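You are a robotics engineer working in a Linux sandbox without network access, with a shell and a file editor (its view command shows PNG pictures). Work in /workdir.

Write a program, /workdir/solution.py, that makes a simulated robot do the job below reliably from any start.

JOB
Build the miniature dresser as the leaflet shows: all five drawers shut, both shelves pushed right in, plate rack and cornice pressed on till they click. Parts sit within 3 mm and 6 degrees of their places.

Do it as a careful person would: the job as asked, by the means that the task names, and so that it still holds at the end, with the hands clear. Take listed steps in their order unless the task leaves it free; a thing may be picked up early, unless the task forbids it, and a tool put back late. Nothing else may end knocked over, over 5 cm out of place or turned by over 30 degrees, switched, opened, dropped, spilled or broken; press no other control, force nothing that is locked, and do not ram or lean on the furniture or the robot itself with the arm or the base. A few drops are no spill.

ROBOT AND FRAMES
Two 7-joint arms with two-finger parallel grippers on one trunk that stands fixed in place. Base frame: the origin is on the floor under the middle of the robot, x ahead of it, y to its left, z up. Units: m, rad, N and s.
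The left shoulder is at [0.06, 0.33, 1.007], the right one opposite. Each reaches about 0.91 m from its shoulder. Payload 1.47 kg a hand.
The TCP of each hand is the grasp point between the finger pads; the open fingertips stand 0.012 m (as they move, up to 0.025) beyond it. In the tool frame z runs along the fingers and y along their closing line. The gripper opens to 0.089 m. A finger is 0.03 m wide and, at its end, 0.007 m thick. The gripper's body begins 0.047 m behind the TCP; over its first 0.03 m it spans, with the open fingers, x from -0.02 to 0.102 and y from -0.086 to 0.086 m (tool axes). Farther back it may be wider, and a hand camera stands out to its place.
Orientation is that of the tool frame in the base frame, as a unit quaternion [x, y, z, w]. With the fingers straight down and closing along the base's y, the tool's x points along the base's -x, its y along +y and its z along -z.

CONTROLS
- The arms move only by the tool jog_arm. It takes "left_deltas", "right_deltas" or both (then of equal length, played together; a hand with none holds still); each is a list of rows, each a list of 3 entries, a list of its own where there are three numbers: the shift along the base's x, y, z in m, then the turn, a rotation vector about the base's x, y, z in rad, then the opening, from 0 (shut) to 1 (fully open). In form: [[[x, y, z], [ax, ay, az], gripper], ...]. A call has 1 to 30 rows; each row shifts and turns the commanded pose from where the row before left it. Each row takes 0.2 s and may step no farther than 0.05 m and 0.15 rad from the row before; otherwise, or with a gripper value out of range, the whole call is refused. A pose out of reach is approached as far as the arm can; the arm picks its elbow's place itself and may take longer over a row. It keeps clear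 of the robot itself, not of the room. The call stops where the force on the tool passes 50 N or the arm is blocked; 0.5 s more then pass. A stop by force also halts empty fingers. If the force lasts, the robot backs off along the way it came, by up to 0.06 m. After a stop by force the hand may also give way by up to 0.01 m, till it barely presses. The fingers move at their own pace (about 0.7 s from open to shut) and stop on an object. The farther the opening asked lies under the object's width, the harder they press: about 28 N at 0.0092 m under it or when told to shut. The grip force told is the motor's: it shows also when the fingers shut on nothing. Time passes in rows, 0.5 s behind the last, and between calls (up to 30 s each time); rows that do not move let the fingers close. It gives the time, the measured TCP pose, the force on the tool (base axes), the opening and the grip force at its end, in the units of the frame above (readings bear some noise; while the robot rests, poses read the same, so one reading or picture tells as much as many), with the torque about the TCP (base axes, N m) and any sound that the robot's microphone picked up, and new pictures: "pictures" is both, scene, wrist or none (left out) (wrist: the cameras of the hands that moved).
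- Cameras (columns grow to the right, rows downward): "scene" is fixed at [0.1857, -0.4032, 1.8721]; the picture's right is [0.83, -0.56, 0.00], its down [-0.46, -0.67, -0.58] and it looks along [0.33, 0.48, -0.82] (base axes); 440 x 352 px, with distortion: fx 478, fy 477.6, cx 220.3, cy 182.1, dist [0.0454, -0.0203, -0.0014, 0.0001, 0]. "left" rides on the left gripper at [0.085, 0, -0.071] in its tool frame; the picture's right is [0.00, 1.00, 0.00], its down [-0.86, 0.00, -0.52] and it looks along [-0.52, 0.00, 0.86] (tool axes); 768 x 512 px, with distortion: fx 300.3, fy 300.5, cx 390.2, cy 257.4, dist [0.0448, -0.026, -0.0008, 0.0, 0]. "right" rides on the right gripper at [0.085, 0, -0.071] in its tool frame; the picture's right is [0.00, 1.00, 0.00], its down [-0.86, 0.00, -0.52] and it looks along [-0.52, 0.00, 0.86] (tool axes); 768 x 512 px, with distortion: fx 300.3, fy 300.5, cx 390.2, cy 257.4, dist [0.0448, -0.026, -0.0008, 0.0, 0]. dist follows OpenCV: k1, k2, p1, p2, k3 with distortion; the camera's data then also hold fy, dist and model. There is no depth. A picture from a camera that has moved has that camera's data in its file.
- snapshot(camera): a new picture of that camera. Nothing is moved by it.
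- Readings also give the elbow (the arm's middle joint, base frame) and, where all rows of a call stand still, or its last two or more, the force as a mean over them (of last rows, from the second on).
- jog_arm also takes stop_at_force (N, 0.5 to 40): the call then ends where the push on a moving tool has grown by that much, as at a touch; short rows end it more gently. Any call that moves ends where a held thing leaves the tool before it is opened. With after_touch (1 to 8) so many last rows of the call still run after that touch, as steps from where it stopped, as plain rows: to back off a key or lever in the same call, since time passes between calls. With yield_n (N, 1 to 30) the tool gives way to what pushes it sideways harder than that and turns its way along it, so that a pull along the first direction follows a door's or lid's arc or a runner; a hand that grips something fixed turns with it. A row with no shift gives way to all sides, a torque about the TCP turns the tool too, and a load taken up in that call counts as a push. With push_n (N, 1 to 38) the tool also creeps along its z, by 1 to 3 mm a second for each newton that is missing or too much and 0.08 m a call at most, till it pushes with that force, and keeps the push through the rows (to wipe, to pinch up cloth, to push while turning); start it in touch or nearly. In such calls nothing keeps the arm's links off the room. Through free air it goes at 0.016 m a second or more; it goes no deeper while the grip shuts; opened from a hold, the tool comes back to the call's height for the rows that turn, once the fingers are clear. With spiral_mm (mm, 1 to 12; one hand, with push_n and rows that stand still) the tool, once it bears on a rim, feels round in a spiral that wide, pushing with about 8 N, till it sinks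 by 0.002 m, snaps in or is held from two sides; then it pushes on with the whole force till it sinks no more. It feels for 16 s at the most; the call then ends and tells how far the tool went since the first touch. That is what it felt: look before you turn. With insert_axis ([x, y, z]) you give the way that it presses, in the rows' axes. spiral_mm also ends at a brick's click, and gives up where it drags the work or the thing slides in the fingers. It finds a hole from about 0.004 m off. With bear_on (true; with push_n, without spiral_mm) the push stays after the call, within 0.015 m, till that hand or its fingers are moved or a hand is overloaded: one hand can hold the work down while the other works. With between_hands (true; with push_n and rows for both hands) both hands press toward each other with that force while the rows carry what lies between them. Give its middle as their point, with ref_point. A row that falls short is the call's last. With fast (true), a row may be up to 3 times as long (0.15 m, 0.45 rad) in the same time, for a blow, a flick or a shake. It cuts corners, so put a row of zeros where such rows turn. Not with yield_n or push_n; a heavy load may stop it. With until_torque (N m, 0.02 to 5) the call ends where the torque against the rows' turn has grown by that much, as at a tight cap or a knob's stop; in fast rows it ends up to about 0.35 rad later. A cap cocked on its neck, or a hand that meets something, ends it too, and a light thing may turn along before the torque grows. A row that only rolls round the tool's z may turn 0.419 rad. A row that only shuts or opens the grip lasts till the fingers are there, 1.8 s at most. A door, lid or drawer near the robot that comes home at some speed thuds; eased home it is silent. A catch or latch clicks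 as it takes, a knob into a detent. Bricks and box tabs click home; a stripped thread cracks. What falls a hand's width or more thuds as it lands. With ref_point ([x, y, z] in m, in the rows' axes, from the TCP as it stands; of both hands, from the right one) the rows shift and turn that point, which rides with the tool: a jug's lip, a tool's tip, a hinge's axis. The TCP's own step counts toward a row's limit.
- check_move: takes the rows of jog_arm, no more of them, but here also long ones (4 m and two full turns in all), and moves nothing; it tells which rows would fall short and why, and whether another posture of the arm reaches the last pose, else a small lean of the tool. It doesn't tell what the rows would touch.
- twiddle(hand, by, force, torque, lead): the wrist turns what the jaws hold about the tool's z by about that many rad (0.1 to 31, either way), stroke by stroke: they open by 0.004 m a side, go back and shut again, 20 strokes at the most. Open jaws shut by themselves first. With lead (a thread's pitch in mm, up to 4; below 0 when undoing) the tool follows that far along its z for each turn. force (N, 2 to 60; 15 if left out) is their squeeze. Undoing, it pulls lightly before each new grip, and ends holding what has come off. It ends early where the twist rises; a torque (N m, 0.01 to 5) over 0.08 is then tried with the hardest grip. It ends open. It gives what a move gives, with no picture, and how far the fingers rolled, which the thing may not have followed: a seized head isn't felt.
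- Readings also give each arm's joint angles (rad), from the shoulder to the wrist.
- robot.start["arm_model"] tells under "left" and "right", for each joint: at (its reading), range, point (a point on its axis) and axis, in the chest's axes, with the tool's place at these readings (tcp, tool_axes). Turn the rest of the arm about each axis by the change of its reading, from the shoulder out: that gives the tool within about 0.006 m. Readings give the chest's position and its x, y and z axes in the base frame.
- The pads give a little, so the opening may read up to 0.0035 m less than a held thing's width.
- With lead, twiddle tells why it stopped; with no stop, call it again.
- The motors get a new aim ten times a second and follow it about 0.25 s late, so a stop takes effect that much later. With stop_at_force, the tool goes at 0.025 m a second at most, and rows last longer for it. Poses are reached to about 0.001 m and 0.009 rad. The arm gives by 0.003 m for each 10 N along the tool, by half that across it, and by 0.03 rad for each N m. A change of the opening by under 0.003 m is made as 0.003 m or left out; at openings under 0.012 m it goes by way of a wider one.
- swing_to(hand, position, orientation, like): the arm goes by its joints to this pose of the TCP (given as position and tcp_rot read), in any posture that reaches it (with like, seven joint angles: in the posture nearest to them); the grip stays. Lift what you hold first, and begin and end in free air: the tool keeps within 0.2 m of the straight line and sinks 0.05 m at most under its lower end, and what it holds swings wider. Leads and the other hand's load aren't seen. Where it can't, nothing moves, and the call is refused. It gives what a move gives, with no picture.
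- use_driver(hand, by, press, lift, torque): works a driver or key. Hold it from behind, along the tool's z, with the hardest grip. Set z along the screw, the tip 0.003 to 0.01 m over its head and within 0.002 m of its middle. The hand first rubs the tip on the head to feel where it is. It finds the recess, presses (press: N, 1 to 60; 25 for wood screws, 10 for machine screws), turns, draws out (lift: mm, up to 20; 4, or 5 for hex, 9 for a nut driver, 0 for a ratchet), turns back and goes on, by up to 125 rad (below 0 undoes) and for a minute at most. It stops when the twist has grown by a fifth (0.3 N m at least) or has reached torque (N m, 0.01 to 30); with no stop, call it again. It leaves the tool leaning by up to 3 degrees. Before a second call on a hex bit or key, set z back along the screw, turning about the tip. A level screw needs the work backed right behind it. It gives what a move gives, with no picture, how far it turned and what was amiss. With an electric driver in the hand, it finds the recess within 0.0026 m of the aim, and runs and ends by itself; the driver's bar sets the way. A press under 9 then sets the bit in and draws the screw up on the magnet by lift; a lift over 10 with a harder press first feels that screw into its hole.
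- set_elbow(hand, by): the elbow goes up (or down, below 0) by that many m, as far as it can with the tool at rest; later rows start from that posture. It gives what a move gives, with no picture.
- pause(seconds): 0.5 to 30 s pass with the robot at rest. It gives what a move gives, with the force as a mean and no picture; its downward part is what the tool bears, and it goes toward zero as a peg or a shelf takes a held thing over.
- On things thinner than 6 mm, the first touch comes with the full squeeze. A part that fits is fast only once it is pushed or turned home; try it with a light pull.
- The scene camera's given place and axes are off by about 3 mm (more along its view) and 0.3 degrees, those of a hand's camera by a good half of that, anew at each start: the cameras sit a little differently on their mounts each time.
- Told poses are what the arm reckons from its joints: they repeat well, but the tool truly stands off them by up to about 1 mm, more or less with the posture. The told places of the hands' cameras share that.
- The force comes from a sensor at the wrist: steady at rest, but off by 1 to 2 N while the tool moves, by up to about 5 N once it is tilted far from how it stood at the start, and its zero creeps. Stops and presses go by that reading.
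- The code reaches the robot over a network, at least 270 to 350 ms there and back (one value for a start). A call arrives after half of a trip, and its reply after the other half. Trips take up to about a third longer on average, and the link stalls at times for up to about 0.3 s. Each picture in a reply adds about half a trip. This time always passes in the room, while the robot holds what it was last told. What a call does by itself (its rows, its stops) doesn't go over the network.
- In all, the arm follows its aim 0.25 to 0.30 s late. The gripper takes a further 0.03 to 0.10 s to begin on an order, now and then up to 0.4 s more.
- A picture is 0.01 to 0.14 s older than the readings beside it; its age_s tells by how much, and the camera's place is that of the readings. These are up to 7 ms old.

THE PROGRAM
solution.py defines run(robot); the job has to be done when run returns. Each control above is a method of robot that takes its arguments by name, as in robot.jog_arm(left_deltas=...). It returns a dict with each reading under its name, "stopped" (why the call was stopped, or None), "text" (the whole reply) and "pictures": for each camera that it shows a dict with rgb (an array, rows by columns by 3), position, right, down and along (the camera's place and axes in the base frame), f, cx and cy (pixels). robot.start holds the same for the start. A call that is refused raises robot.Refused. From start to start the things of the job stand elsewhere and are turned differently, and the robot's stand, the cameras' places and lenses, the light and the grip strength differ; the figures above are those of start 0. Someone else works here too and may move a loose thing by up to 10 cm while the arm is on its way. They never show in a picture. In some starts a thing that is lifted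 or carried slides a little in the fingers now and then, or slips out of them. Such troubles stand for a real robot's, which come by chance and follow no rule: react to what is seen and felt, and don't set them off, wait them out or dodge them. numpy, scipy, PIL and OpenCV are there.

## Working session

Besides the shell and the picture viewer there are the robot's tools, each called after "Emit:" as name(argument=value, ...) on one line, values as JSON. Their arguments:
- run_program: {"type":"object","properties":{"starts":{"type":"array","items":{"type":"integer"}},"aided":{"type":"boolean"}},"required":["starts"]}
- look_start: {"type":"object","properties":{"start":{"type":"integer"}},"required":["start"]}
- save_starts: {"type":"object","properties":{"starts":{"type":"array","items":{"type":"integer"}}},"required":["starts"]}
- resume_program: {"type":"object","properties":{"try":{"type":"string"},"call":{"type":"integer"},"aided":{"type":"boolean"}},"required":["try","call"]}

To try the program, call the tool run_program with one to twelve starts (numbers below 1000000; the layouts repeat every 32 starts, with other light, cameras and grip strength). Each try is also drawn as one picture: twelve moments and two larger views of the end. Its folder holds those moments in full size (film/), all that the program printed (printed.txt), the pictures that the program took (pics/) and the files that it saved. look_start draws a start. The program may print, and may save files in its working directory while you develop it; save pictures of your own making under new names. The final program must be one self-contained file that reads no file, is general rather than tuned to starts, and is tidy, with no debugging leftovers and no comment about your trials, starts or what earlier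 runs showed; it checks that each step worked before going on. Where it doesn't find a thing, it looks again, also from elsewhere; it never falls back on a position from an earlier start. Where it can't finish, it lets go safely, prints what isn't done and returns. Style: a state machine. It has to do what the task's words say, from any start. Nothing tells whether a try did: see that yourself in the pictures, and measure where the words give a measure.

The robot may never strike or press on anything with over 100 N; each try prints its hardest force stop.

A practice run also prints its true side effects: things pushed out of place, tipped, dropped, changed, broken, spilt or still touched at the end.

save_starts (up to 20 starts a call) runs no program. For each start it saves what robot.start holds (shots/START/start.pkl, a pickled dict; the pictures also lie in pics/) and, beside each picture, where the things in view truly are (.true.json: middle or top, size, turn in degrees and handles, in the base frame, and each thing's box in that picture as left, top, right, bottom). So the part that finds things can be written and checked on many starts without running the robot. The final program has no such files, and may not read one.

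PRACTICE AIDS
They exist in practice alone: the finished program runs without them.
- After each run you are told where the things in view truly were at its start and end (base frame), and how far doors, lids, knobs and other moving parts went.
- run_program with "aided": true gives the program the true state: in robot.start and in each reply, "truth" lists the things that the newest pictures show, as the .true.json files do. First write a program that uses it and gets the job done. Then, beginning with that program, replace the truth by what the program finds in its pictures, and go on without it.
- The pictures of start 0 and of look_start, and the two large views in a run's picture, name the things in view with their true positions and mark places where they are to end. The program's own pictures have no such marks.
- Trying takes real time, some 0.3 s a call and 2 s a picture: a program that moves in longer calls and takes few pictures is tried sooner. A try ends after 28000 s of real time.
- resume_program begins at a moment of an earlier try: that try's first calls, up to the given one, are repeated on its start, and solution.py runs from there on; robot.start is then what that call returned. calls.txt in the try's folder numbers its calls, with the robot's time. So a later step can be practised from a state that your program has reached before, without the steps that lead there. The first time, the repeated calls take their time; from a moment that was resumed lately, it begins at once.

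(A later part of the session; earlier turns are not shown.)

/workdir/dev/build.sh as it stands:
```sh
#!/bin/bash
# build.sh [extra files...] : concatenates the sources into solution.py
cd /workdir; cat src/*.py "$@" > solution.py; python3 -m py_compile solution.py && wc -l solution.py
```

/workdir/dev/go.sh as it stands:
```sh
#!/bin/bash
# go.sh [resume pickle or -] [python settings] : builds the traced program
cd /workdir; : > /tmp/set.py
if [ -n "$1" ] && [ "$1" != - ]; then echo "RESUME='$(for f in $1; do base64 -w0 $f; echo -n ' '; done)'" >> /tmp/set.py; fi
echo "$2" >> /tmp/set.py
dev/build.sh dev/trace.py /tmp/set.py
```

View /workdir/dev/v/a.png

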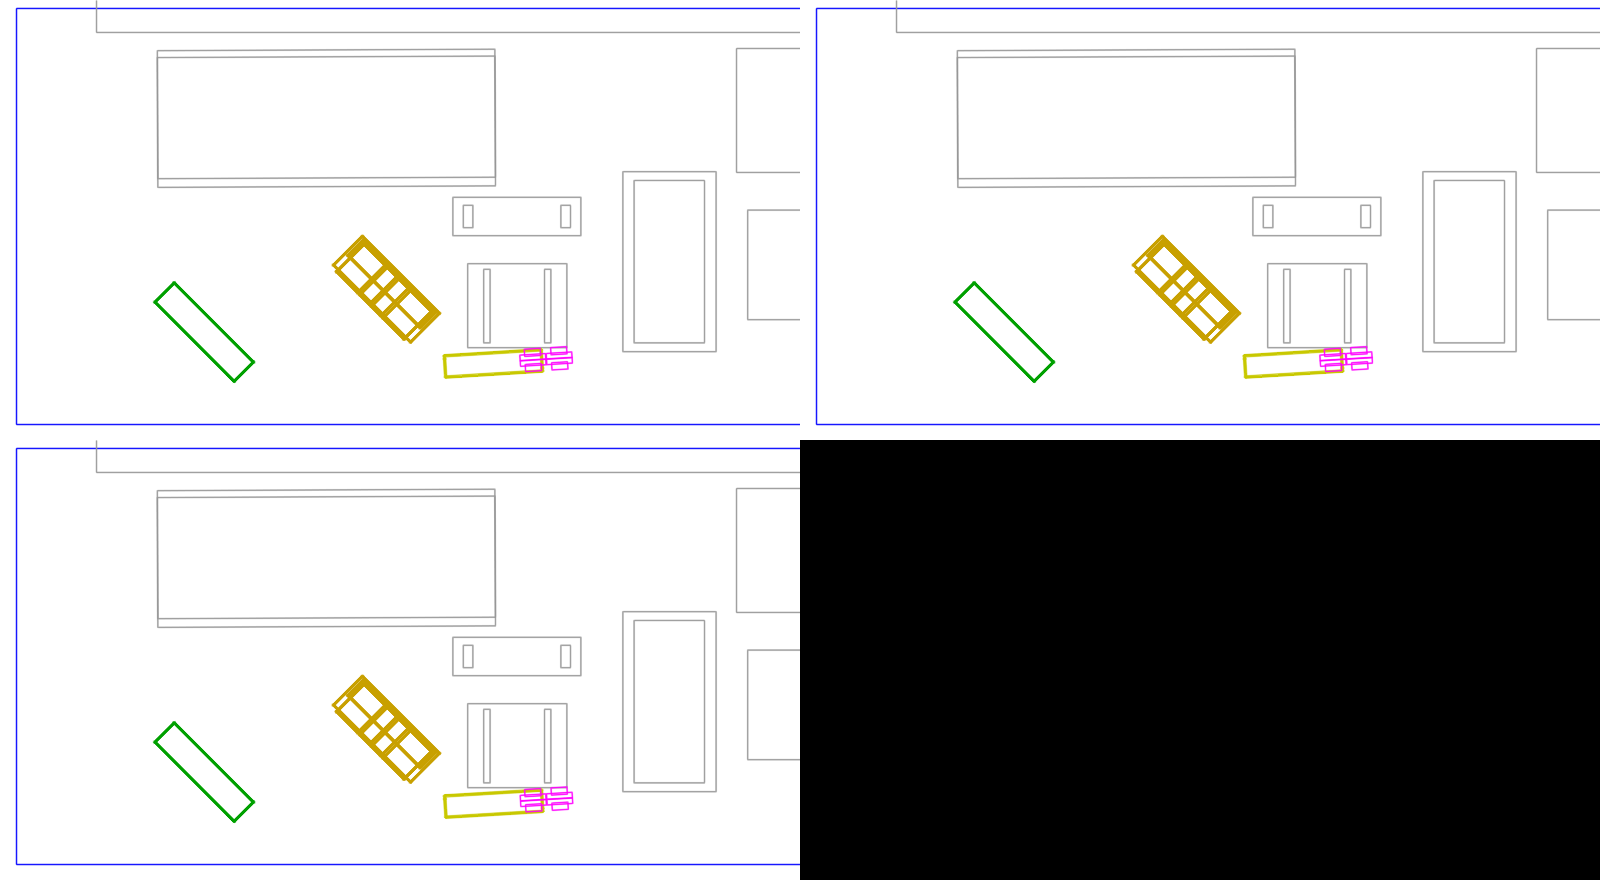

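```bash
cd /workdir; export OMP_NUM_THREADS=1; (timeout 550 python3 dev/sim.py "[14]" > /tmp/d14.txt 2>&1 &) ; timeout 550 python3 dev/sim.py "[24]" 2>&1 | tail -8; sleep 20; cat /tmp/d14.txt | tail -8
```

```text
The dresser is built.
24 9 cpu 99 t 864 co>L ba>L wiL wiL smL smL smL plL shR+ shR+ coL
The dresser is built.
14 9 cpu 98 t 829 co>L ba>L wiL wiL smL smL smL plL shR+ shR+ coL
```

```bash
cd /workdir; dev/go.sh - "MAX_STEPS=190"; rm -rf /tmp/src_027; cp -r src /tmp/src_027; cp solution.py /tmp/solution_traced_027.py; export OMP_NUM_THREADS=1; nohup python3 dev/sim.py "[0,1,2,3,4,5,6,7,8,9,10,11,12,13,15]" > /tmp/dryA.txt 2>&1 &
export OMP_NUM_THREADS=1; cd /workdir; nohup python3 dev/sim.py "[16,17,18,19,20,21,22,23,25,26,27,28,29,30,31]" > /tmp/dryB.txt 2>&1 &
sleep 3; echo started
```

```text
2972 solution.py
started
```

Emit:
run_program(starts=[14,24,15,19,8,11,23,26,27,28,29,31], aided=true)

```text
start 14: the program ran to its end; ended at 1303 s after 577 calls; force stops 0; side effects: none; picture: runs/027_start14/film.png
truly, at the start (base frame, m): dresser base middle [0.7, 0.115, 0.765], turned -172.0 degrees; small dresser drawer middle [0.685, 0.449, 0.738], turned -95.0 degrees; small dresser drawer middle [0.7, 0.362, 0.738], turned -84.0 degrees; small dresser drawer middle [0.756, 0.267, 0.738], turned -133.0 degrees; wide dresser drawer middle [0.595, 0.411, 0.743], turned -55.0 degrees; wide dresser drawer middle [0.665, 0.251, 0.743], turned 33.0 degrees; dresser shelf middle [0.643, -0.065, 0.748], turned -87.0 degrees; dresser shelf middle [0.709, -0.065, 0.748], turned -90.0 degrees; plate rack middle [0.79, -0.065, 0.787], turned -90.0 degrees; dresser cornice middle [0.566, 0.031, 0.739], turned -91.0 degrees;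 eared end slat middle [0.676, -0.219, 0.744], turned -90.0 degrees; door lever middle [0.389, 0.622, 1.021], turned to -0.0 degrees (shut 0.0, open 40.0); eared end slat middle [0.676, -0.255, 0.744], turned -90.0 degrees; eared end slat middle [0.676, -0.291, 0.744], turned -90.0 degrees
truly, at the end (base frame, m): dresser base middle [0.636, 0.07, 0.765], turned -125.0 degrees; small dresser drawer middle [0.609, 0.039, 0.782], turned -125.0 degrees; small dresser drawer middle [0.632, 0.073, 0.782], turned -125.0 degrees; small dresser drawer middle [0.656, 0.106, 0.782], turned -125.0 degrees; wide dresser drawer middle [0.615, 0.048, 0.757], turned -125.0 degrees; wide dresser drawer middle [0.65, 0.098, 0.757], turned -125.0 degrees; dresser shelf middle [0.642, 0.066, 0.864], turned -125.0 degrees; dresser shelf middle [0.642, 0.066, 0.836], turned -125.0 degrees; plate rack middle [0.643, 0.065, 0.845], turned -125.0 degrees; dresser cornice middle [0.641, 0.067, 0.9], turned -125.0 degrees; door lever middle [0.389, 0.622, 1.021], turned to -0.0 degrees (shut 0.0, open 40.0)
truly, parts that move: door lever turns from 0 (shut) to 40 (open) degrees: -0 at the start, -0 to -0 on the way, -0 at the end
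FETCH: the cornice isn't where it was
DELIVER: the small drawer has slipped out of the left hand
FETCH: the shelf has slipped out of the left hand
The dresser is built.
done 9 cpu 337 calls 577 views 124 []

start 24: the program ran to its end; ended at 1548 s after 672 calls; force stops 0; side effects: none; picture: runs/027_start24/film.png
truly, at the start (base frame, m): dresser base middle [0.629, 0.048, 0.765], turned 90.0 degrees; small dresser drawer middle [0.695, 0.41, 0.738], turned 134.0 degrees; small dresser drawer middle [0.694, 0.283, 0.738], turned -176.0 degrees; small dresser drawer middle [0.699, 0.166, 0.738], turned -73.0 degrees; wide dresser drawer middle [0.584, 0.32, 0.743], turned -89.0 degrees; wide dresser drawer middle [0.595, 0.222, 0.743], turned 20.0 degrees; dresser shelf middle [0.601, -0.115, 0.748], turned -90.0 degrees; dresser shelf middle [0.659, -0.115, 0.748], turned -90.0 degrees; plate rack middle [0.75, -0.154, 0.748], turned 156.0 degrees; dresser cornice middle [0.54, -0.018, 0.739], turned -101.0 degrees; door lever middle [0.339, 0.572, 1.021], turned to -0.0 degrees (shut 0.0, open 40.0); eared end slat middle [0.626, -0.269, 0.744], turned -90.0 degrees
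truly, at the end (base frame, m): dresser base middle [0.587, 0.053, 0.765], turned -125.0 degrees; small dresser drawer middle [0.56, 0.022, 0.782], turned -125.0 degrees; small dresser drawer middle [0.584, 0.055, 0.782], turned -125.0 degrees; small dresser drawer middle [0.607, 0.089, 0.782], turned -125.0 degrees; wide dresser drawer middle [0.566, 0.03, 0.757], turned -125.0 degrees; wide dresser drawer middle [0.601, 0.08, 0.757], turned -125.0 degrees; dresser shelf middle [0.594, 0.048, 0.864], turned -125.0 degrees; dresser shelf middle [0.593, 0.048, 0.836], turned -125.0 degrees; plate rack middle [0.595, 0.047, 0.845], turned -125.0 degrees; dresser cornice middle [0.592, 0.049, 0.9], turned -125.0 degrees; door lever middle [0.339, 0.572, 1.021], turned to -0.0 degrees (shut 0.0, open 40.0)
truly, parts that move: door lever turns from 0 (shut) to 40 (open) degrees: -0 at the start, -0 to -0 on the way, -0 at the end; door turns from 0 (shut) to 100 (open) degrees: 0 at the start, 0 to 0 on the way, 0 at the end
DELIVER: the wide drawer has slipped out of the left hand
FETCH: the small drawer isn't where it was
DELIVER: the shelf has slipped out of the right hand
FETCH: the right hand didn't get hold of the shelf
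FETCH: the right hand didn't get hold of the shelf
DELIVER: the shelf has slipped out of the right hand
The dresser is built.
done 9 cpu 401 calls 669 views 144 []

start 15: the program ran to its end; ended at 1226 s after 521 calls; force stops 0; side effects: none; picture: runs/027_start15/film.png
truly, at the start (base frame, m): dresser base middle [0.679, 0.037, 0.765], turned -119.0 degrees; small dresser drawer middle [0.623, 0.267, 0.738], turned 55.0 degrees; small dresser drawer middle [0.736, 0.293, 0.738], turned -167.0 degrees; small dresser drawer middle [0.561, 0.075, 0.738], turned -79.0 degrees; wide dresser drawer middle [0.564, 0.411, 0.743], turned 95.0 degrees; wide dresser drawer middle [0.539, 0.182, 0.743], turned 87.0 degrees; dresser shelf middle [0.601, -0.115, 0.748], turned -90.0 degrees; dresser shelf middle [0.659, -0.115, 0.748], turned -90.0 degrees; plate rack middle [0.731, -0.132, 0.75], turned 96.0 degrees; dresser cornice middle [0.524, -0.095, 0.739], turned 86.0 degrees; door lever middle [0.339, 0.572, 1.021], turned to -0.0 degrees (shut 0.0, open 40.0); eared end slat middle [0.626, -0.269, 0.744], turned -90.0 degrees
truly, at the end (base frame, m): dresser base middle [0.649, 0.05, 0.765], turned -134.0 degrees; small dresser drawer middle [0.674, 0.083, 0.782], turned -134.0 degrees; small dresser drawer middle [0.646, 0.053, 0.782], turned -134.0 degrees; small dresser drawer middle [0.618, 0.024, 0.782], turned -134.0 degrees; wide dresser drawer middle [0.625, 0.032, 0.757], turned -135.0 degrees; wide dresser drawer middle [0.667, 0.075, 0.757], turned -134.0 degrees; dresser shelf middle [0.655, 0.045, 0.864], turned -134.0 degrees; dresser shelf middle [0.655, 0.045, 0.836], turned -134.0 degrees; plate rack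 middle [0.656, 0.044, 0.845], turned -134.0 degrees; dresser cornice middle [0.654, 0.046, 0.9], turned -135.0 degrees
truly, parts that move: door lever turns from 0 (shut) to 40 (open) degrees: -0 at the start, -0 to -0 on the way, -0 at the end
FETCH: the small drawer has slipped out of the left hand
The dresser is built.
done 9 cpu 334 calls 521 views 113 []

start 19: the program ran to its end; ended at 1682 s after 720 calls; force stops 0; side effects: none; picture: runs/027_start19/film.png
truly, at the start (base frame, m): dresser base middle [0.521, 0.025, 0.765], turned -83.0 degrees; small dresser drawer middle [0.715, 0.366, 0.738], turned -18.0 degrees; small dresser drawer middle [0.637, 0.234, 0.738], turned 125.0 degrees; small dresser drawer middle [0.624, 0.161, 0.738], turned 88.0 degrees; wide dresser drawer middle [0.544, 0.244, 0.743], turned 121.0 degrees; wide dresser drawer middle [0.541, 0.153, 0.743], turned 24.0 degrees; dresser shelf middle [0.612, -0.166, 0.748], turned -88.0 degrees; dresser shelf middle [0.659, -0.165, 0.748], turned -90.0 degrees; plate rack middle [0.697, 0.033, 0.744], turned 116.0 degrees; dresser cornice middle [0.523, -0.207, 0.739], turned 67.0 degrees
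truly, at the end (base frame, m): dresser base middle [0.581, 0.073, 0.765], turned -126.0 degrees; small dresser drawer middle [0.554, 0.043, 0.782], turned -126.0 degrees; small dresser drawer middle [0.578, 0.076, 0.782], turned -126.0 degrees; small dresser drawer middle [0.601, 0.109, 0.782], turned -126.0 degrees; wide dresser drawer middle [0.596, 0.101, 0.757], turned -126.0 degrees; wide dresser drawer middle [0.559, 0.051, 0.757], turned -126.0 degrees; dresser shelf middle [0.588, 0.069, 0.836], turned -126.0 degrees; dresser shelf middle [0.588, 0.069, 0.864], turned -126.0 degrees; plate rack middle [0.589, 0.068, 0.845], turned -126.0 degrees; dresser cornice middle [0.586, 0.07, 0.9], turned -126.0 degrees; door lever middle [0.339, 0.522, 1.021], turned to -0.0 degrees (shut 0.0, open 40.0); door middle [0.05, 0.522, 0.999], turned to 0.0 degrees (shut 0.0, open 100.0)
truly, parts that move: door turns from 0 (shut) to 100 (open) degrees: 0 at the start, 0 to 0 on the way, 0 at the end; door lever turns from 0 (shut) to 40 (open) degrees: -0 at the start, -0 to -0 on the way, -0 at the end; second window handle turns from 0 (shut) to 90 (open) degrees: 0 at the start, 0 to 0 on the way, 0 at the end
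DELIVER: the dresser isn't where it was
DELIVER: the plate rack has slipped out of the left hand
SURVEY: the left arm was stopped (stopped (left hand): the held thing left the tool; the commanded pose is now the measured one)
The dresser is built.
done 9 cpu 455 calls 720 views 148 []

start 8: the program ran to its end; ended at 2082 s after 799 calls; force stops 0; side effects: none; picture: runs/027_start8/film.png
truly, at the start (base frame, m): dresser base middle [0.664, 0.06, 0.765], turned 133.0 degrees; small dresser drawer middle [0.697, 0.364, 0.738], turned 11.0 degrees; small dresser drawer middle [0.686, 0.292, 0.738], turned -95.0 degrees; small dresser drawer middle [0.638, 0.187, 0.738], turned 1.0 degrees; wide dresser drawer middle [0.615, 0.417, 0.743], turned -148.0 degrees; wide dresser drawer middle [0.556, 0.245, 0.743], turned -32.0 degrees; dresser shelf middle [0.601, -0.115, 0.748], turned -90.0 degrees; dresser shelf middle [0.659, -0.115, 0.748], turned -90.0 degrees; plate rack middle [0.837, -0.114, 0.746], turned 13.0 degrees; dresser cornice middle [0.525, -0.026, 0.739], turned -92.0 degrees
truly, at the end (base frame, m): dresser base middle [0.609, 0.058, 0.765], turned -125.0 degrees; small dresser drawer middle [0.583, 0.027, 0.782], turned -125.0 degrees; small dresser drawer middle [0.606, 0.06, 0.782], turned -125.0 degrees; small dresser drawer middle [0.63, 0.094, 0.782], turned -125.0 degrees; wide dresser drawer middle [0.589, 0.035, 0.757], turned -125.0 degrees; wide dresser drawer middle [0.624, 0.086, 0.757], turned -125.0 degrees; dresser shelf middle [0.616, 0.054, 0.836], turned -125.0 degrees; dresser shelf middle [0.616, 0.054, 0.864], turned -125.0 degrees; plate rack middle [0.617, 0.052, 0.845], turned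 -125.0 degrees; dresser cornice middle [0.615, 0.054, 0.9], turned -125.0 degrees; door middle [0.05, 0.572, 0.999], turned to 0.0 degrees (shut 0.0, open 100.0)
truly, parts that move: door turns from 0 (shut) to 100 (open) degrees: 0 at the start, 0 to 0 on the way, 0 at the end; door lever turns from 0 (shut) to 40 (open) degrees: -0 at the start, -0 to -0 on the way, -0 at the end
FETCH: the wide drawer has slipped out of the left hand
DELIVER: the plate rack has slipped out of the left hand
DELIVER: the shelf has slipped out of the right hand
DELIVER: the cornice has slipped out of the left hand
CHECK: the dresser isn't where it was
CHECK: the cornice isn't in its place
FETCH: the cornice isn't where it was
The dresser is built.
done 9 cpu 701 calls 799 views 168 []

start 11: the program ran to its end; ended at 1218 s after 454 calls; force stops 0; side effects: none; picture: runs/027_start11/film.png
truly, at the start (base frame, m): dresser base middle [0.758, 0.485, 0.765], turned -167.0 degrees; small dresser drawer middle [0.648, 0.353, 0.738], turned -90.0 degrees; small dresser drawer middle [0.718, 0.318, 0.738], turned -40.0 degrees; small dresser drawer middle [0.57, 0.22, 0.738], turned 93.0 degrees; wide dresser drawer middle [0.568, 0.309, 0.743], turned -27.0 degrees; wide dresser drawer middle [0.654, 0.104, 0.743], turned 107.0 degrees; dresser shelf middle [0.601, -0.065, 0.748], turned -90.0 degrees; dresser shelf middle [0.644, -0.063, 0.748], turned -89.0 degrees; plate rack middle [0.829, -0.066, 0.747], turned 36.0 degrees; dresser cornice middle [0.529, -0.146, 0.739], turned -89.0 degrees; door lever middle [0.339, 0.622, 1.021], turned to -0.0 degrees (shut 0.0, open 40.0); door middle [0.05, 0.622, 0.999], turned to 0.0 degrees (shut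 0.0, open 100.0); eared end slat middle [0.626, -0.219, 0.744], turned -90.0 degrees
truly, at the end (base frame, m): dresser base middle [0.589, 0.073, 0.765], turned -126.0 degrees; wide dresser drawer middle [0.604, 0.1, 0.757], turned -125.0 degrees; wide dresser drawer middle [0.568, 0.051, 0.757], turned -126.0 degrees; dresser shelf middle [0.601, -0.065, 0.748], turned -90.0 degrees; dresser shelf middle [0.644, -0.063, 0.748], turned -89.0 degrees; plate rack middle [0.829, -0.066, 0.747], turned 36.0 degrees; dresser cornice middle [0.529, -0.146, 0.739], turned -89.0 degrees
truly, parts that move: door lever turns from 0 (shut) to 40 (open) degrees: -0 at the start, -0 to -0 on the way, -0 at the end; door turns from 0 (shut) to 100 (open) degrees: 0 at the start, 0 to 0 on the way, 0 at the end
FETCH: the plate rack isn't where it was
Not done: plate rack, lower shelf, upper shelf, cornice
done 5 cpu 1084 calls 454 views 102 []

start 23: the program ran to its end; ended at 1182 s after 514 calls; force stops 0; side effects: none; picture: runs/027_start23/film.png
truly, at the start (base frame, m): dresser base middle [0.7, -0.012, 0.765], turned -93.0 degrees; small dresser drawer middle [0.58, 0.277, 0.738], turned 31.0 degrees; small dresser drawer middle [0.69, 0.24, 0.738], turned -97.0 degrees; small dresser drawer middle [0.629, 0.07, 0.738], turned -92.0 degrees; wide dresser drawer middle [0.545, 0.197, 0.743], turned 104.0 degrees; wide dresser drawer middle [0.549, 0.092, 0.743], turned -166.0 degrees; dresser shelf middle [0.596, -0.165, 0.748], turned -97.0 degrees; dresser shelf middle [0.659, -0.165, 0.748], turned -90.0 degrees; plate rack middle [0.712, -0.248, 0.749], turned -147.0 degrees; dresser cornice middle [0.552, 0.004, 0.739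], turned 174.0 degrees
truly, at the end (base frame, m): dresser base middle [0.692, 0.071, 0.765], turned -124.0 degrees; small dresser drawer middle [0.689, 0.073, 0.782], turned -124.0 degrees; small dresser drawer middle [0.712, 0.107, 0.782], turned -124.0 degrees; small dresser drawer middle [0.666, 0.039, 0.782], turned -124.0 degrees; wide dresser drawer middle [0.706, 0.099, 0.757], turned -124.0 degrees; wide dresser drawer middle [0.671, 0.048, 0.757], turned -125.0 degrees; dresser shelf middle [0.699, 0.066, 0.864], turned -124.0 degrees; dresser shelf middle [0.699, 0.066, 0.836], turned -124.0 degrees; plate rack middle [0.7, 0.065, 0.845], turned -124.0 degrees; dresser cornice middle [0.697, 0.067, 0.9], turned -124.0 degrees; door lever middle [0.339, 0.522, 1.021], turned to -0.0 degrees (shut 0.0, open 40.0); door middle [0.05, 0.522, 0.999], turned to 0.0 degrees (shut 0.0, open 100.0)
truly, parts that move: door turns from 0 (shut) to 100 (open) degrees: 0 at the start, 0 to 0 on the way, 0 at the end; door lever turns from 0 (shut) to 40 (open) degrees: -0 at the start, -0 to -0 on the way, -0 at the end
The dresser is built.
done 9 cpu 315 calls 514 views 117 []

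start 26: the program ran to its end; ended at 1282 s after 544 calls; force stops 0; side effects: none; picture: runs/027_start26/film.png
truly, at the start (base frame, m): dresser base middle [0.567, 0.05, 0.765], turned 164.0 degrees; small dresser drawer middle [0.738, 0.425, 0.738], turned -33.0 degrees; small dresser drawer middle [0.567, 0.143, 0.738], turned 122.0 degrees; small dresser drawer middle [0.678, 0.238, 0.738], turned -112.0 degrees; wide dresser drawer middle [0.559, 0.324, 0.743], turned -19.0 degrees; wide dresser drawer middle [0.595, 0.232, 0.743], turned 79.0 degrees; dresser shelf middle [0.601, -0.115, 0.748], turned -90.0 degrees; dresser shelf middle [0.651, -0.117, 0.748], turned -90.0 degrees; plate rack middle [0.769, -0.142, 0.747], turned 151.0 degrees; dresser cornice middle [0.516, -0.139, 0.739], turned 104.0 degrees; eared end slat middle [0.626, -0.269, 0.744], turned -90.0 degrees; eared end slat middle [0.626, -0.305, 0.744], turned -90.0 degrees; eared end slat middle [0.626, -0.341, 0.744], turned -90.0 degrees
truly, at the end (base frame, m): dresser base middle [0.676, 0.03, 0.765], turned -136.0 degrees; small dresser drawer middle [0.644, 0.005, 0.782], turned -136.0 degrees; small dresser drawer middle [0.702, 0.062, 0.782], turned -135.0 degrees; small dresser drawer middle [0.673, 0.033, 0.782], turned -136.0 degrees; wide dresser drawer middle [0.651, 0.012, 0.757], turned -136.0 degrees; wide dresser drawer middle [0.695, 0.055, 0.757], turned -135.0 degrees; dresser shelf middle [0.682, 0.025, 0.864], turned -136.0 degrees; dresser shelf middle [0.681, 0.025, 0.836], turned -136.0 degrees; plate rack middle [0.683, 0.024, 0.845], turned -136.0 degrees; dresser cornice middle [0.681, 0.026, 0.9], turned -136.0 degrees
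truly, parts that move: door lever turns from 0 (shut) to 40 (open) degrees: -0 at the start, -0 to -0 on the way, -0 at the end
FETCH: the base isn't where it was
The dresser is built.
done 9 cpu 363 calls 541 views 112 []

start 27: the program ran to its end; ended at 1282 s after 576 calls; force stops 0; side effects: none; picture: runs/027_start27/film.png
truly, at the start (base frame, m): dresser base middle [0.651, 0.075, 0.765], turned 174.0 degrees; small dresser drawer middle [0.731, 0.446, 0.738], turned 162.0 degrees; small dresser drawer middle [0.753, 0.326, 0.738], turned -19.0 degrees; small dresser drawer middle [0.715, 0.237, 0.738], turned -74.0 degrees; wide dresser drawer middle [0.592, 0.31, 0.743], turned -121.0 degrees; wide dresser drawer middle [0.635, 0.179, 0.743], turned -70.0 degrees; dresser shelf middle [0.651, -0.116, 0.748], turned -90.0 degrees; dresser shelf middle [0.705, -0.116, 0.748], turned -88.0 degrees; plate rack middle [0.79, -0.115, 0.787], turned -90.0 degrees; dresser cornice middle [0.585, -0.103, 0.739], turned 95.0 degrees; door lever middle [0.389, 0.572, 1.021], turned to -0.0 degrees (shut 0.0, open 40.0); big potted column cactus middle [0.624, -0.636, 0.772], turned -90.0 degrees; big potted cluster cactus middle [0.693, -0.64, 0.77], turned -50.0 degrees
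truly, at the end (base frame, m): dresser base middle [0.662, 0.035, 0.765], turned -115.0 degrees; small dresser drawer middle [0.641, 0.0, 0.782], turned -115.0 degrees; small dresser drawer middle [0.658, 0.037, 0.782], turned -115.0 degrees; small dresser drawer middle [0.675, 0.074, 0.782], turned -115.0 degrees; wide dresser drawer middle [0.645, 0.009, 0.757], turned -115.0 degrees; wide dresser drawer middle [0.671, 0.065, 0.757], turned -115.0 degrees; dresser shelf middle [0.669, 0.032, 0.836], turned -115.0 degrees; dresser shelf middle [0.67, 0.032, 0.864], turned -115.0 degrees; plate rack middle [0.671, 0.031, 0.845], turned -115.0 degrees; dresser cornice middle [0.668, 0.032, 0.9], turned -115.0 degrees; door lever middle [0.389, 0.572, 1.021], turned to -0.0 degrees (shut 0.0, open 40.0); door middle [0.1, 0.572, 0.999], turned to 0.0 degrees (shut 0.0, open 100.0)
truly, parts that move: door lever turns from 0 (shut) to 40 (open) degrees: -0 at the start, -0 to -0 on the way, -0 at the end; door turns from 0 (shut) to 100 (open) degrees: 0 at the start, 0 to 0 on the way, 0 at the end
The dresser is built.
done 9 cpu 323 calls 576 views 123 []

start 28: the program ran to its end; ended at 1297 s after 549 calls; force stops 0; side effects: none; picture: runs/027_start28/film.png
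truly, at the start (base frame, m): dresser base middle [0.669, -0.003, 0.765], turned -178.0 degrees; small dresser drawer middle [0.702, 0.304, 0.738], turned -94.0 degrees; small dresser drawer middle [0.722, 0.229, 0.738], turned -85.0 degrees; small dresser drawer middle [0.617, 0.177, 0.738], turned 22.0 degrees; wide dresser drawer middle [0.597, 0.266, 0.743], turned 37.0 degrees; wide dresser drawer middle [0.55, 0.051, 0.743], turned -119.0 degrees; dresser shelf middle [0.588, -0.163, 0.748], turned -88.0 degrees; dresser shelf middle [0.654, -0.168, 0.748], turned -90.0 degrees; plate rack middle [0.808, -0.222, 0.747], turned -80.0 degrees; dresser cornice middle [0.53, -0.14, 0.739], turned -95.0 degrees; door lever middle [0.339, 0.522, 1.021], turned to -0.0 degrees (shut 0.0, open 40.0); eared end slat middle [0.626, -0.319, 0.744], turned -90.0 degrees; eared end slat middle [0.626, -0.355, 0.744], turned -90.0 degrees; eared end slat middle [0.626, -0.391, 0.744], turned -90.0 degrees
truly, at the end (base frame, m): dresser base middle [0.603, 0.032, 0.765], turned -127.0 degrees; small dresser drawer middle [0.575, 0.001, 0.782], turned -127.0 degrees; small dresser drawer middle [0.6, 0.034, 0.782], turned -127.0 degrees; small dresser drawer middle [0.624, 0.067, 0.782], turned -126.0 degrees; wide dresser drawer middle [0.581, 0.009, 0.757], turned -127.0 degrees; wide dresser drawer middle [0.618, 0.059, 0.757], turned -126.0 degrees; dresser shelf middle [0.61, 0.027, 0.836], turned -127.0 degrees; dresser shelf middle [0.61, 0.027, 0.864], turned -127.0 degrees; plate rack middle [0.611, 0.026, 0.845], turned -127.0 degrees; dresser cornice middle [0.608, 0.028, 0.9], turned -127.0 degrees; door lever middle [0.339, 0.522, 1.021], turned to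 -0.0 degrees (shut 0.0, open 40.0); door middle [0.05, 0.522, 0.999], turned to 0.0 degrees (shut 0.0, open 100.0)
truly, parts that move: door lever turns from 0 (shut) to 40 (open) degrees: -0 at the start, -0 to -0 on the way, -0 at the end; door turns from 0 (shut) to 100 (open) degrees: 0 at the start, 0 to 0 on the way, 0 at the end
DELIVER: the wide drawer has slipped out of the left hand
DELIVER: the wide drawer has slipped out of the left hand
The dresser is built.
done 9 cpu 352 calls 549 views 110 []

start 29: the program ran to its end; ended at 1242 s after 530 calls; force stops 0; side effects: none; picture: runs/027_start29/film.png
truly, at the start (base frame, m): dresser base middle [0.612, 0.031, 0.765], turned -25.0 degrees; small dresser drawer middle [0.57, 0.259, 0.738], turned -93.0 degrees; small dresser drawer middle [0.681, 0.242, 0.738], turned -86.0 degrees; small dresser drawer middle [0.647, 0.139, 0.738], turned -163.0 degrees; wide dresser drawer middle [0.591, 0.35, 0.743], turned 176.0 degrees; wide dresser drawer middle [0.548, 0.145, 0.743], turned -107.0 degrees; dresser shelf middle [0.601, -0.165, 0.748], turned -90.0 degrees; dresser shelf middle [0.651, -0.166, 0.748], turned -98.0 degrees; plate rack middle [0.752, -0.229, 0.748], turned 158.0 degrees; dresser cornice middle [0.518, -0.14, 0.739], turned -101.0 degrees; door lever middle [0.339, 0.522, 1.021], turned to -0.0 degrees (shut 0.0, open 40.0); eared end slat middle [0.626, -0.319, 0.744], turned -90.0 degrees; eared end slat middle [0.626, -0.355, 0.744], turned -90.0 degrees; eared end slat middle [0.626, -0.391, 0.744], turned -90.0 degrees; eared end slat middle [0.74, -0.319, 0.744], turned -90.0 degrees
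truly, at the end (base frame, m): dresser base middle [0.648, -0.008, 0.765], turned -124.0 degrees; small dresser drawer middle [0.622, -0.039, 0.782], turned -124.0 degrees; small dresser drawer middle [0.645, -0.005, 0.782], turned -124.0 degrees; small dresser drawer middle [0.668, 0.028, 0.782], turned -124.0 degrees; wide dresser drawer middle [0.628, -0.031, 0.757], turned -124.0 degrees; wide dresser drawer middle [0.662, 0.02, 0.757], turned -124.0 degrees; dresser shelf middle [0.655, -0.012, 0.864], turned -124.0 degrees; dresser shelf middle [0.655, -0.012, 0.836], turned -124.0 degrees; plate rack middle [0.656, -0.013, 0.845], turned -124.0 degrees; dresser cornice middle [0.654, -0.011, 0.9], turned -124.0 degrees; door middle [0.05, 0.522, 0.999], turned to 0.0 degrees (shut 0.0, open 100.0)
truly, parts that move: door lever turns from 0 (shut) to 40 (open) degrees: -0 at the start, -0 to -0 on the way, -0 at the end; door turns from 0 (shut) to 100 (open) degrees: 0 at the start, 0 to 0 on the way, 0 at the end
The dresser is built.
done 9 cpu 328 calls 530 views 117 []

start 31: the program ran to its end; ended at 1172 s after 535 calls; force stops 0; side effects: none; picture: runs/027_start31/film.png
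truly, at the start (base frame, m): dresser base middle [0.659, -0.004, 0.765], turned -74.0 degrees; small dresser drawer middle [0.731, 0.359, 0.738], turned 53.0 degrees; small dresser drawer middle [0.728, 0.28, 0.738], turned 179.0 degrees; small dresser drawer middle [0.725, 0.149, 0.738], turned 71.0 degrees; wide dresser drawer middle [0.645, 0.295, 0.743], turned -85.0 degrees; wide dresser drawer middle [0.642, 0.17, 0.743], turned 86.0 degrees; dresser shelf middle [0.651, -0.165, 0.748], turned -90.0 degrees; dresser shelf middle [0.709, -0.165, 0.748], turned -90.0 degrees; plate rack middle [0.865, -0.232, 0.747], turned -108.0 degrees; dresser cornice middle [0.577, -0.24, 0.739], turned -77.0 degrees; door lever middle [0.389, 0.522, 1.021], turned to -0.0 degrees (shut 0.0, open 40.0); eared end slat middle [0.676, -0.319, 0.744], turned -90.0 degrees; eared end slat middle [0.676, -0.355, 0.744], turned -90.0 degrees
truly, at the end (base frame, m): dresser base middle [0.634, 0.015, 0.765], turned -123.0 degrees; small dresser drawer middle [0.609, -0.017, 0.782], turned -123.0 degrees; small dresser drawer middle [0.631, 0.017, 0.782], turned -123.0 degrees; small dresser drawer middle [0.653, 0.051, 0.782], turned -123.0 degrees; wide dresser drawer middle [0.614, -0.009, 0.757], turned -124.0 degrees; wide dresser drawer middle [0.648, 0.043, 0.757], turned -123.0 degrees; dresser shelf middle [0.641, 0.01, 0.836], turned -123.0 degrees; dresser shelf middle [0.641, 0.01, 0.864], turned -124.0 degrees; plate rack middle [0.642, 0.009, 0.845], turned -123.0 degrees; dresser cornice middle [0.64, 0.011, 0.9], turned -124.0 degrees; door lever middle [0.389, 0.522, 1.021], turned to -0.0 degrees (shut 0.0, open 40.0); door middle [0.1, 0.522, 0.999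], turned to 0.0 degrees (shut 0.0, open 100.0)
truly, parts that move: door lever turns from 0 (shut) to 40 (open) degrees: -0 at the start, -0 to -0 on the way, -0 at the end; door turns from 0 (shut) to 100 (open) degrees: 0 at the start, 0 to 0 on the way, 0 at the end
The dresser is built.
done 9 cpu 294 calls 535 views 110 []
```

```bash
cd /workdir; ls; ls runs | tail -20; cat /tmp/dryA.txt | tail -40; cat /tmp/dryB.txt | tail -40; wc -l src/*
```

```text
__pycache__
dev
pics
runs
shots
solution.py
src
start0
023_start21
023_start22
023_start24
023_start25
023_start9
024_start19
025_start19
026_start2
027_start11
027_start14
027_start15
027_start19
027_start23
027_start24
027_start26
027_start27
027_start28
027_start29
027_start31
027_start8
The dresser is built.
0 9 cpu 104 t 796 ba>L wiL wiL smL sm>L smL smL plR shR+ shR+ coL
The dresser is built.
1 9 cpu 659 t 864 wi>L co>L ba>L wiL wiL smL smL smL plL shR+ shR+ coL
The dresser is built.
2 9 cpu 328 t 798 wi>L ba>L wiL wiL smL smL smL plR shR+ shR+ coL
The dresser is built.
3 9 cpu 314 t 840 ba>L wiL wi>L wiL sm>L smL smL smL plR shR+ shR+ coL
The dresser is built.
4 9 cpu 249 t 845 ba>L wiL wiL smL smL smL plR shR+ shR+ coL
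The dresser is built.
5 9 cpu 335 t 867 wi>L ba>L wiL wiL smL smL smL plR+ shR+ shR+ coL
The dresser is built.
6 9 cpu 311 t 796 ba>L wiL wiL smL smL smL plR+ shR+ shR+ coL
The dresser is built.
7 9 cpu 516 t 825 ba>L wiL wiL smL smL smL plR shR+ shR+ coR
The dresser is built.
8 9 cpu 543 t 890 co>L ba>L wiL wi>L wiL smL smL smL plR+ shR+ shR+ coL
The dresser is built.
9 9 cpu 229 t 867 wi>L ba>L wiL wiL NOBRACE smL smL smL plL shR+ shR+ coR
The dresser is built.
10 9 cpu 256 t 834 ba>L wiL wiL smL smL sm>L smL plR shR+ shR+ coR
The dresser is built.
11 9 cpu 255 t 873 sm>L ba>L wiL wiL smL smL smL plR+ shR+ shR+ coL
The dresser is built.
12 9 cpu 95 t 786 ba>R wiL wiL smL smL smL plR shR+ shR+ coR
The dresser is built.
13 9 cpu 105 t 887 wi>L co>L ba>L wiL wiL smL sm>L smL smL plR shR+ shR+ coL
The dresser is built.
15 9 cpu 129 t 870 sm>L ba>R wiL wiL smL smL smL plR+ shR+ shR+ coL
The dresser is built.
16 9 cpu 129 t 902 wi>L ba>L wiL wiL sm>L smL sm>L smL smL plR shR+ shR+ coL
The dresser is built.
17 9 cpu 742 t 871 ba>L wiL wiL smL smL sm>L smL plR+ shR+ shR+ coL
The dresser is built.
18 9 cpu 272 t 810 ba>L wiL wiL smL smL smL plR shR+ shR+ coL
The dresser is built.
19 9 cpu 295 t 921 sm>L wi>L ba>L wiL wiL smL smL smL plL shR+ shR+ coR
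The dresser is built.
20 9 cpu 220 t 746 ba>L wiL wiL smL smL smL plR shR+ shR+ coR
The dresser is built.
21 9 cpu 243 t 886 co>L ba>L wiL wiL sm>L smL smL smL plL shR+ shR+ coL
The dresser is built.
22 9 cpu 381 t 972 co>L ba>L wi>L wiL wiL sm>L smL smL sm>L smL plR+ shR+ shR+ coL
The dresser is built.
23 9 cpu 515 t 853 sm>L wi>L ba>R wiL wiL smL smL smL plR shR+ shR+ coR
The dresser is built.
25 9 cpu 547 t 872 co>L ba>L wiL wiL smL smL smL plR+ shR+ shR+ coL
The dresser is built.
26 9 cpu 251 t 869 ba>L wiL wiL smL smL smL plR+ shR+ shR+ coL
The dresser is built.
27 9 cpu 315 t 917 ba>R wiL ba>R wiL wiL smL smL sm>L smL plR shR+ shR+ coL
The dresser is built.
28 9 cpu 185 t 816 wi>L ba>L wiL wiL smL smL smL plR shR+ shR+ coL
The dresser is built.
29 9 cpu 90 t 782 ba>R wiL wi>L wiL NOBRACE smL smL smL plR shR+ shR+ coR
The dresser is built.
30 9 cpu 101 t 829 ba>L wiL wiL smL smL smL plR shR+ shR+ coL
The dresser is built.
31 9 cpu 81 t 787 ba>L wiL wiL smL smL smL plR shR+ shR+ coR
   113 src/10_math.py
   114 src/20_shape.py
    76 src/25_blocks.py
   225 src/30_fit.py
   164 src/35_find.py
   104 src/40_arm.py
    48 src/45_hand.py
   199 src/48_parts.py
   150 src/60_rig.py
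   145 src/65_plan.py
   190 src/70_work.py
   299 src/75_see.py
   450 src/80_choose.py
   373 src/85_handle.py
   213 src/90_run.py
  2863 total
```

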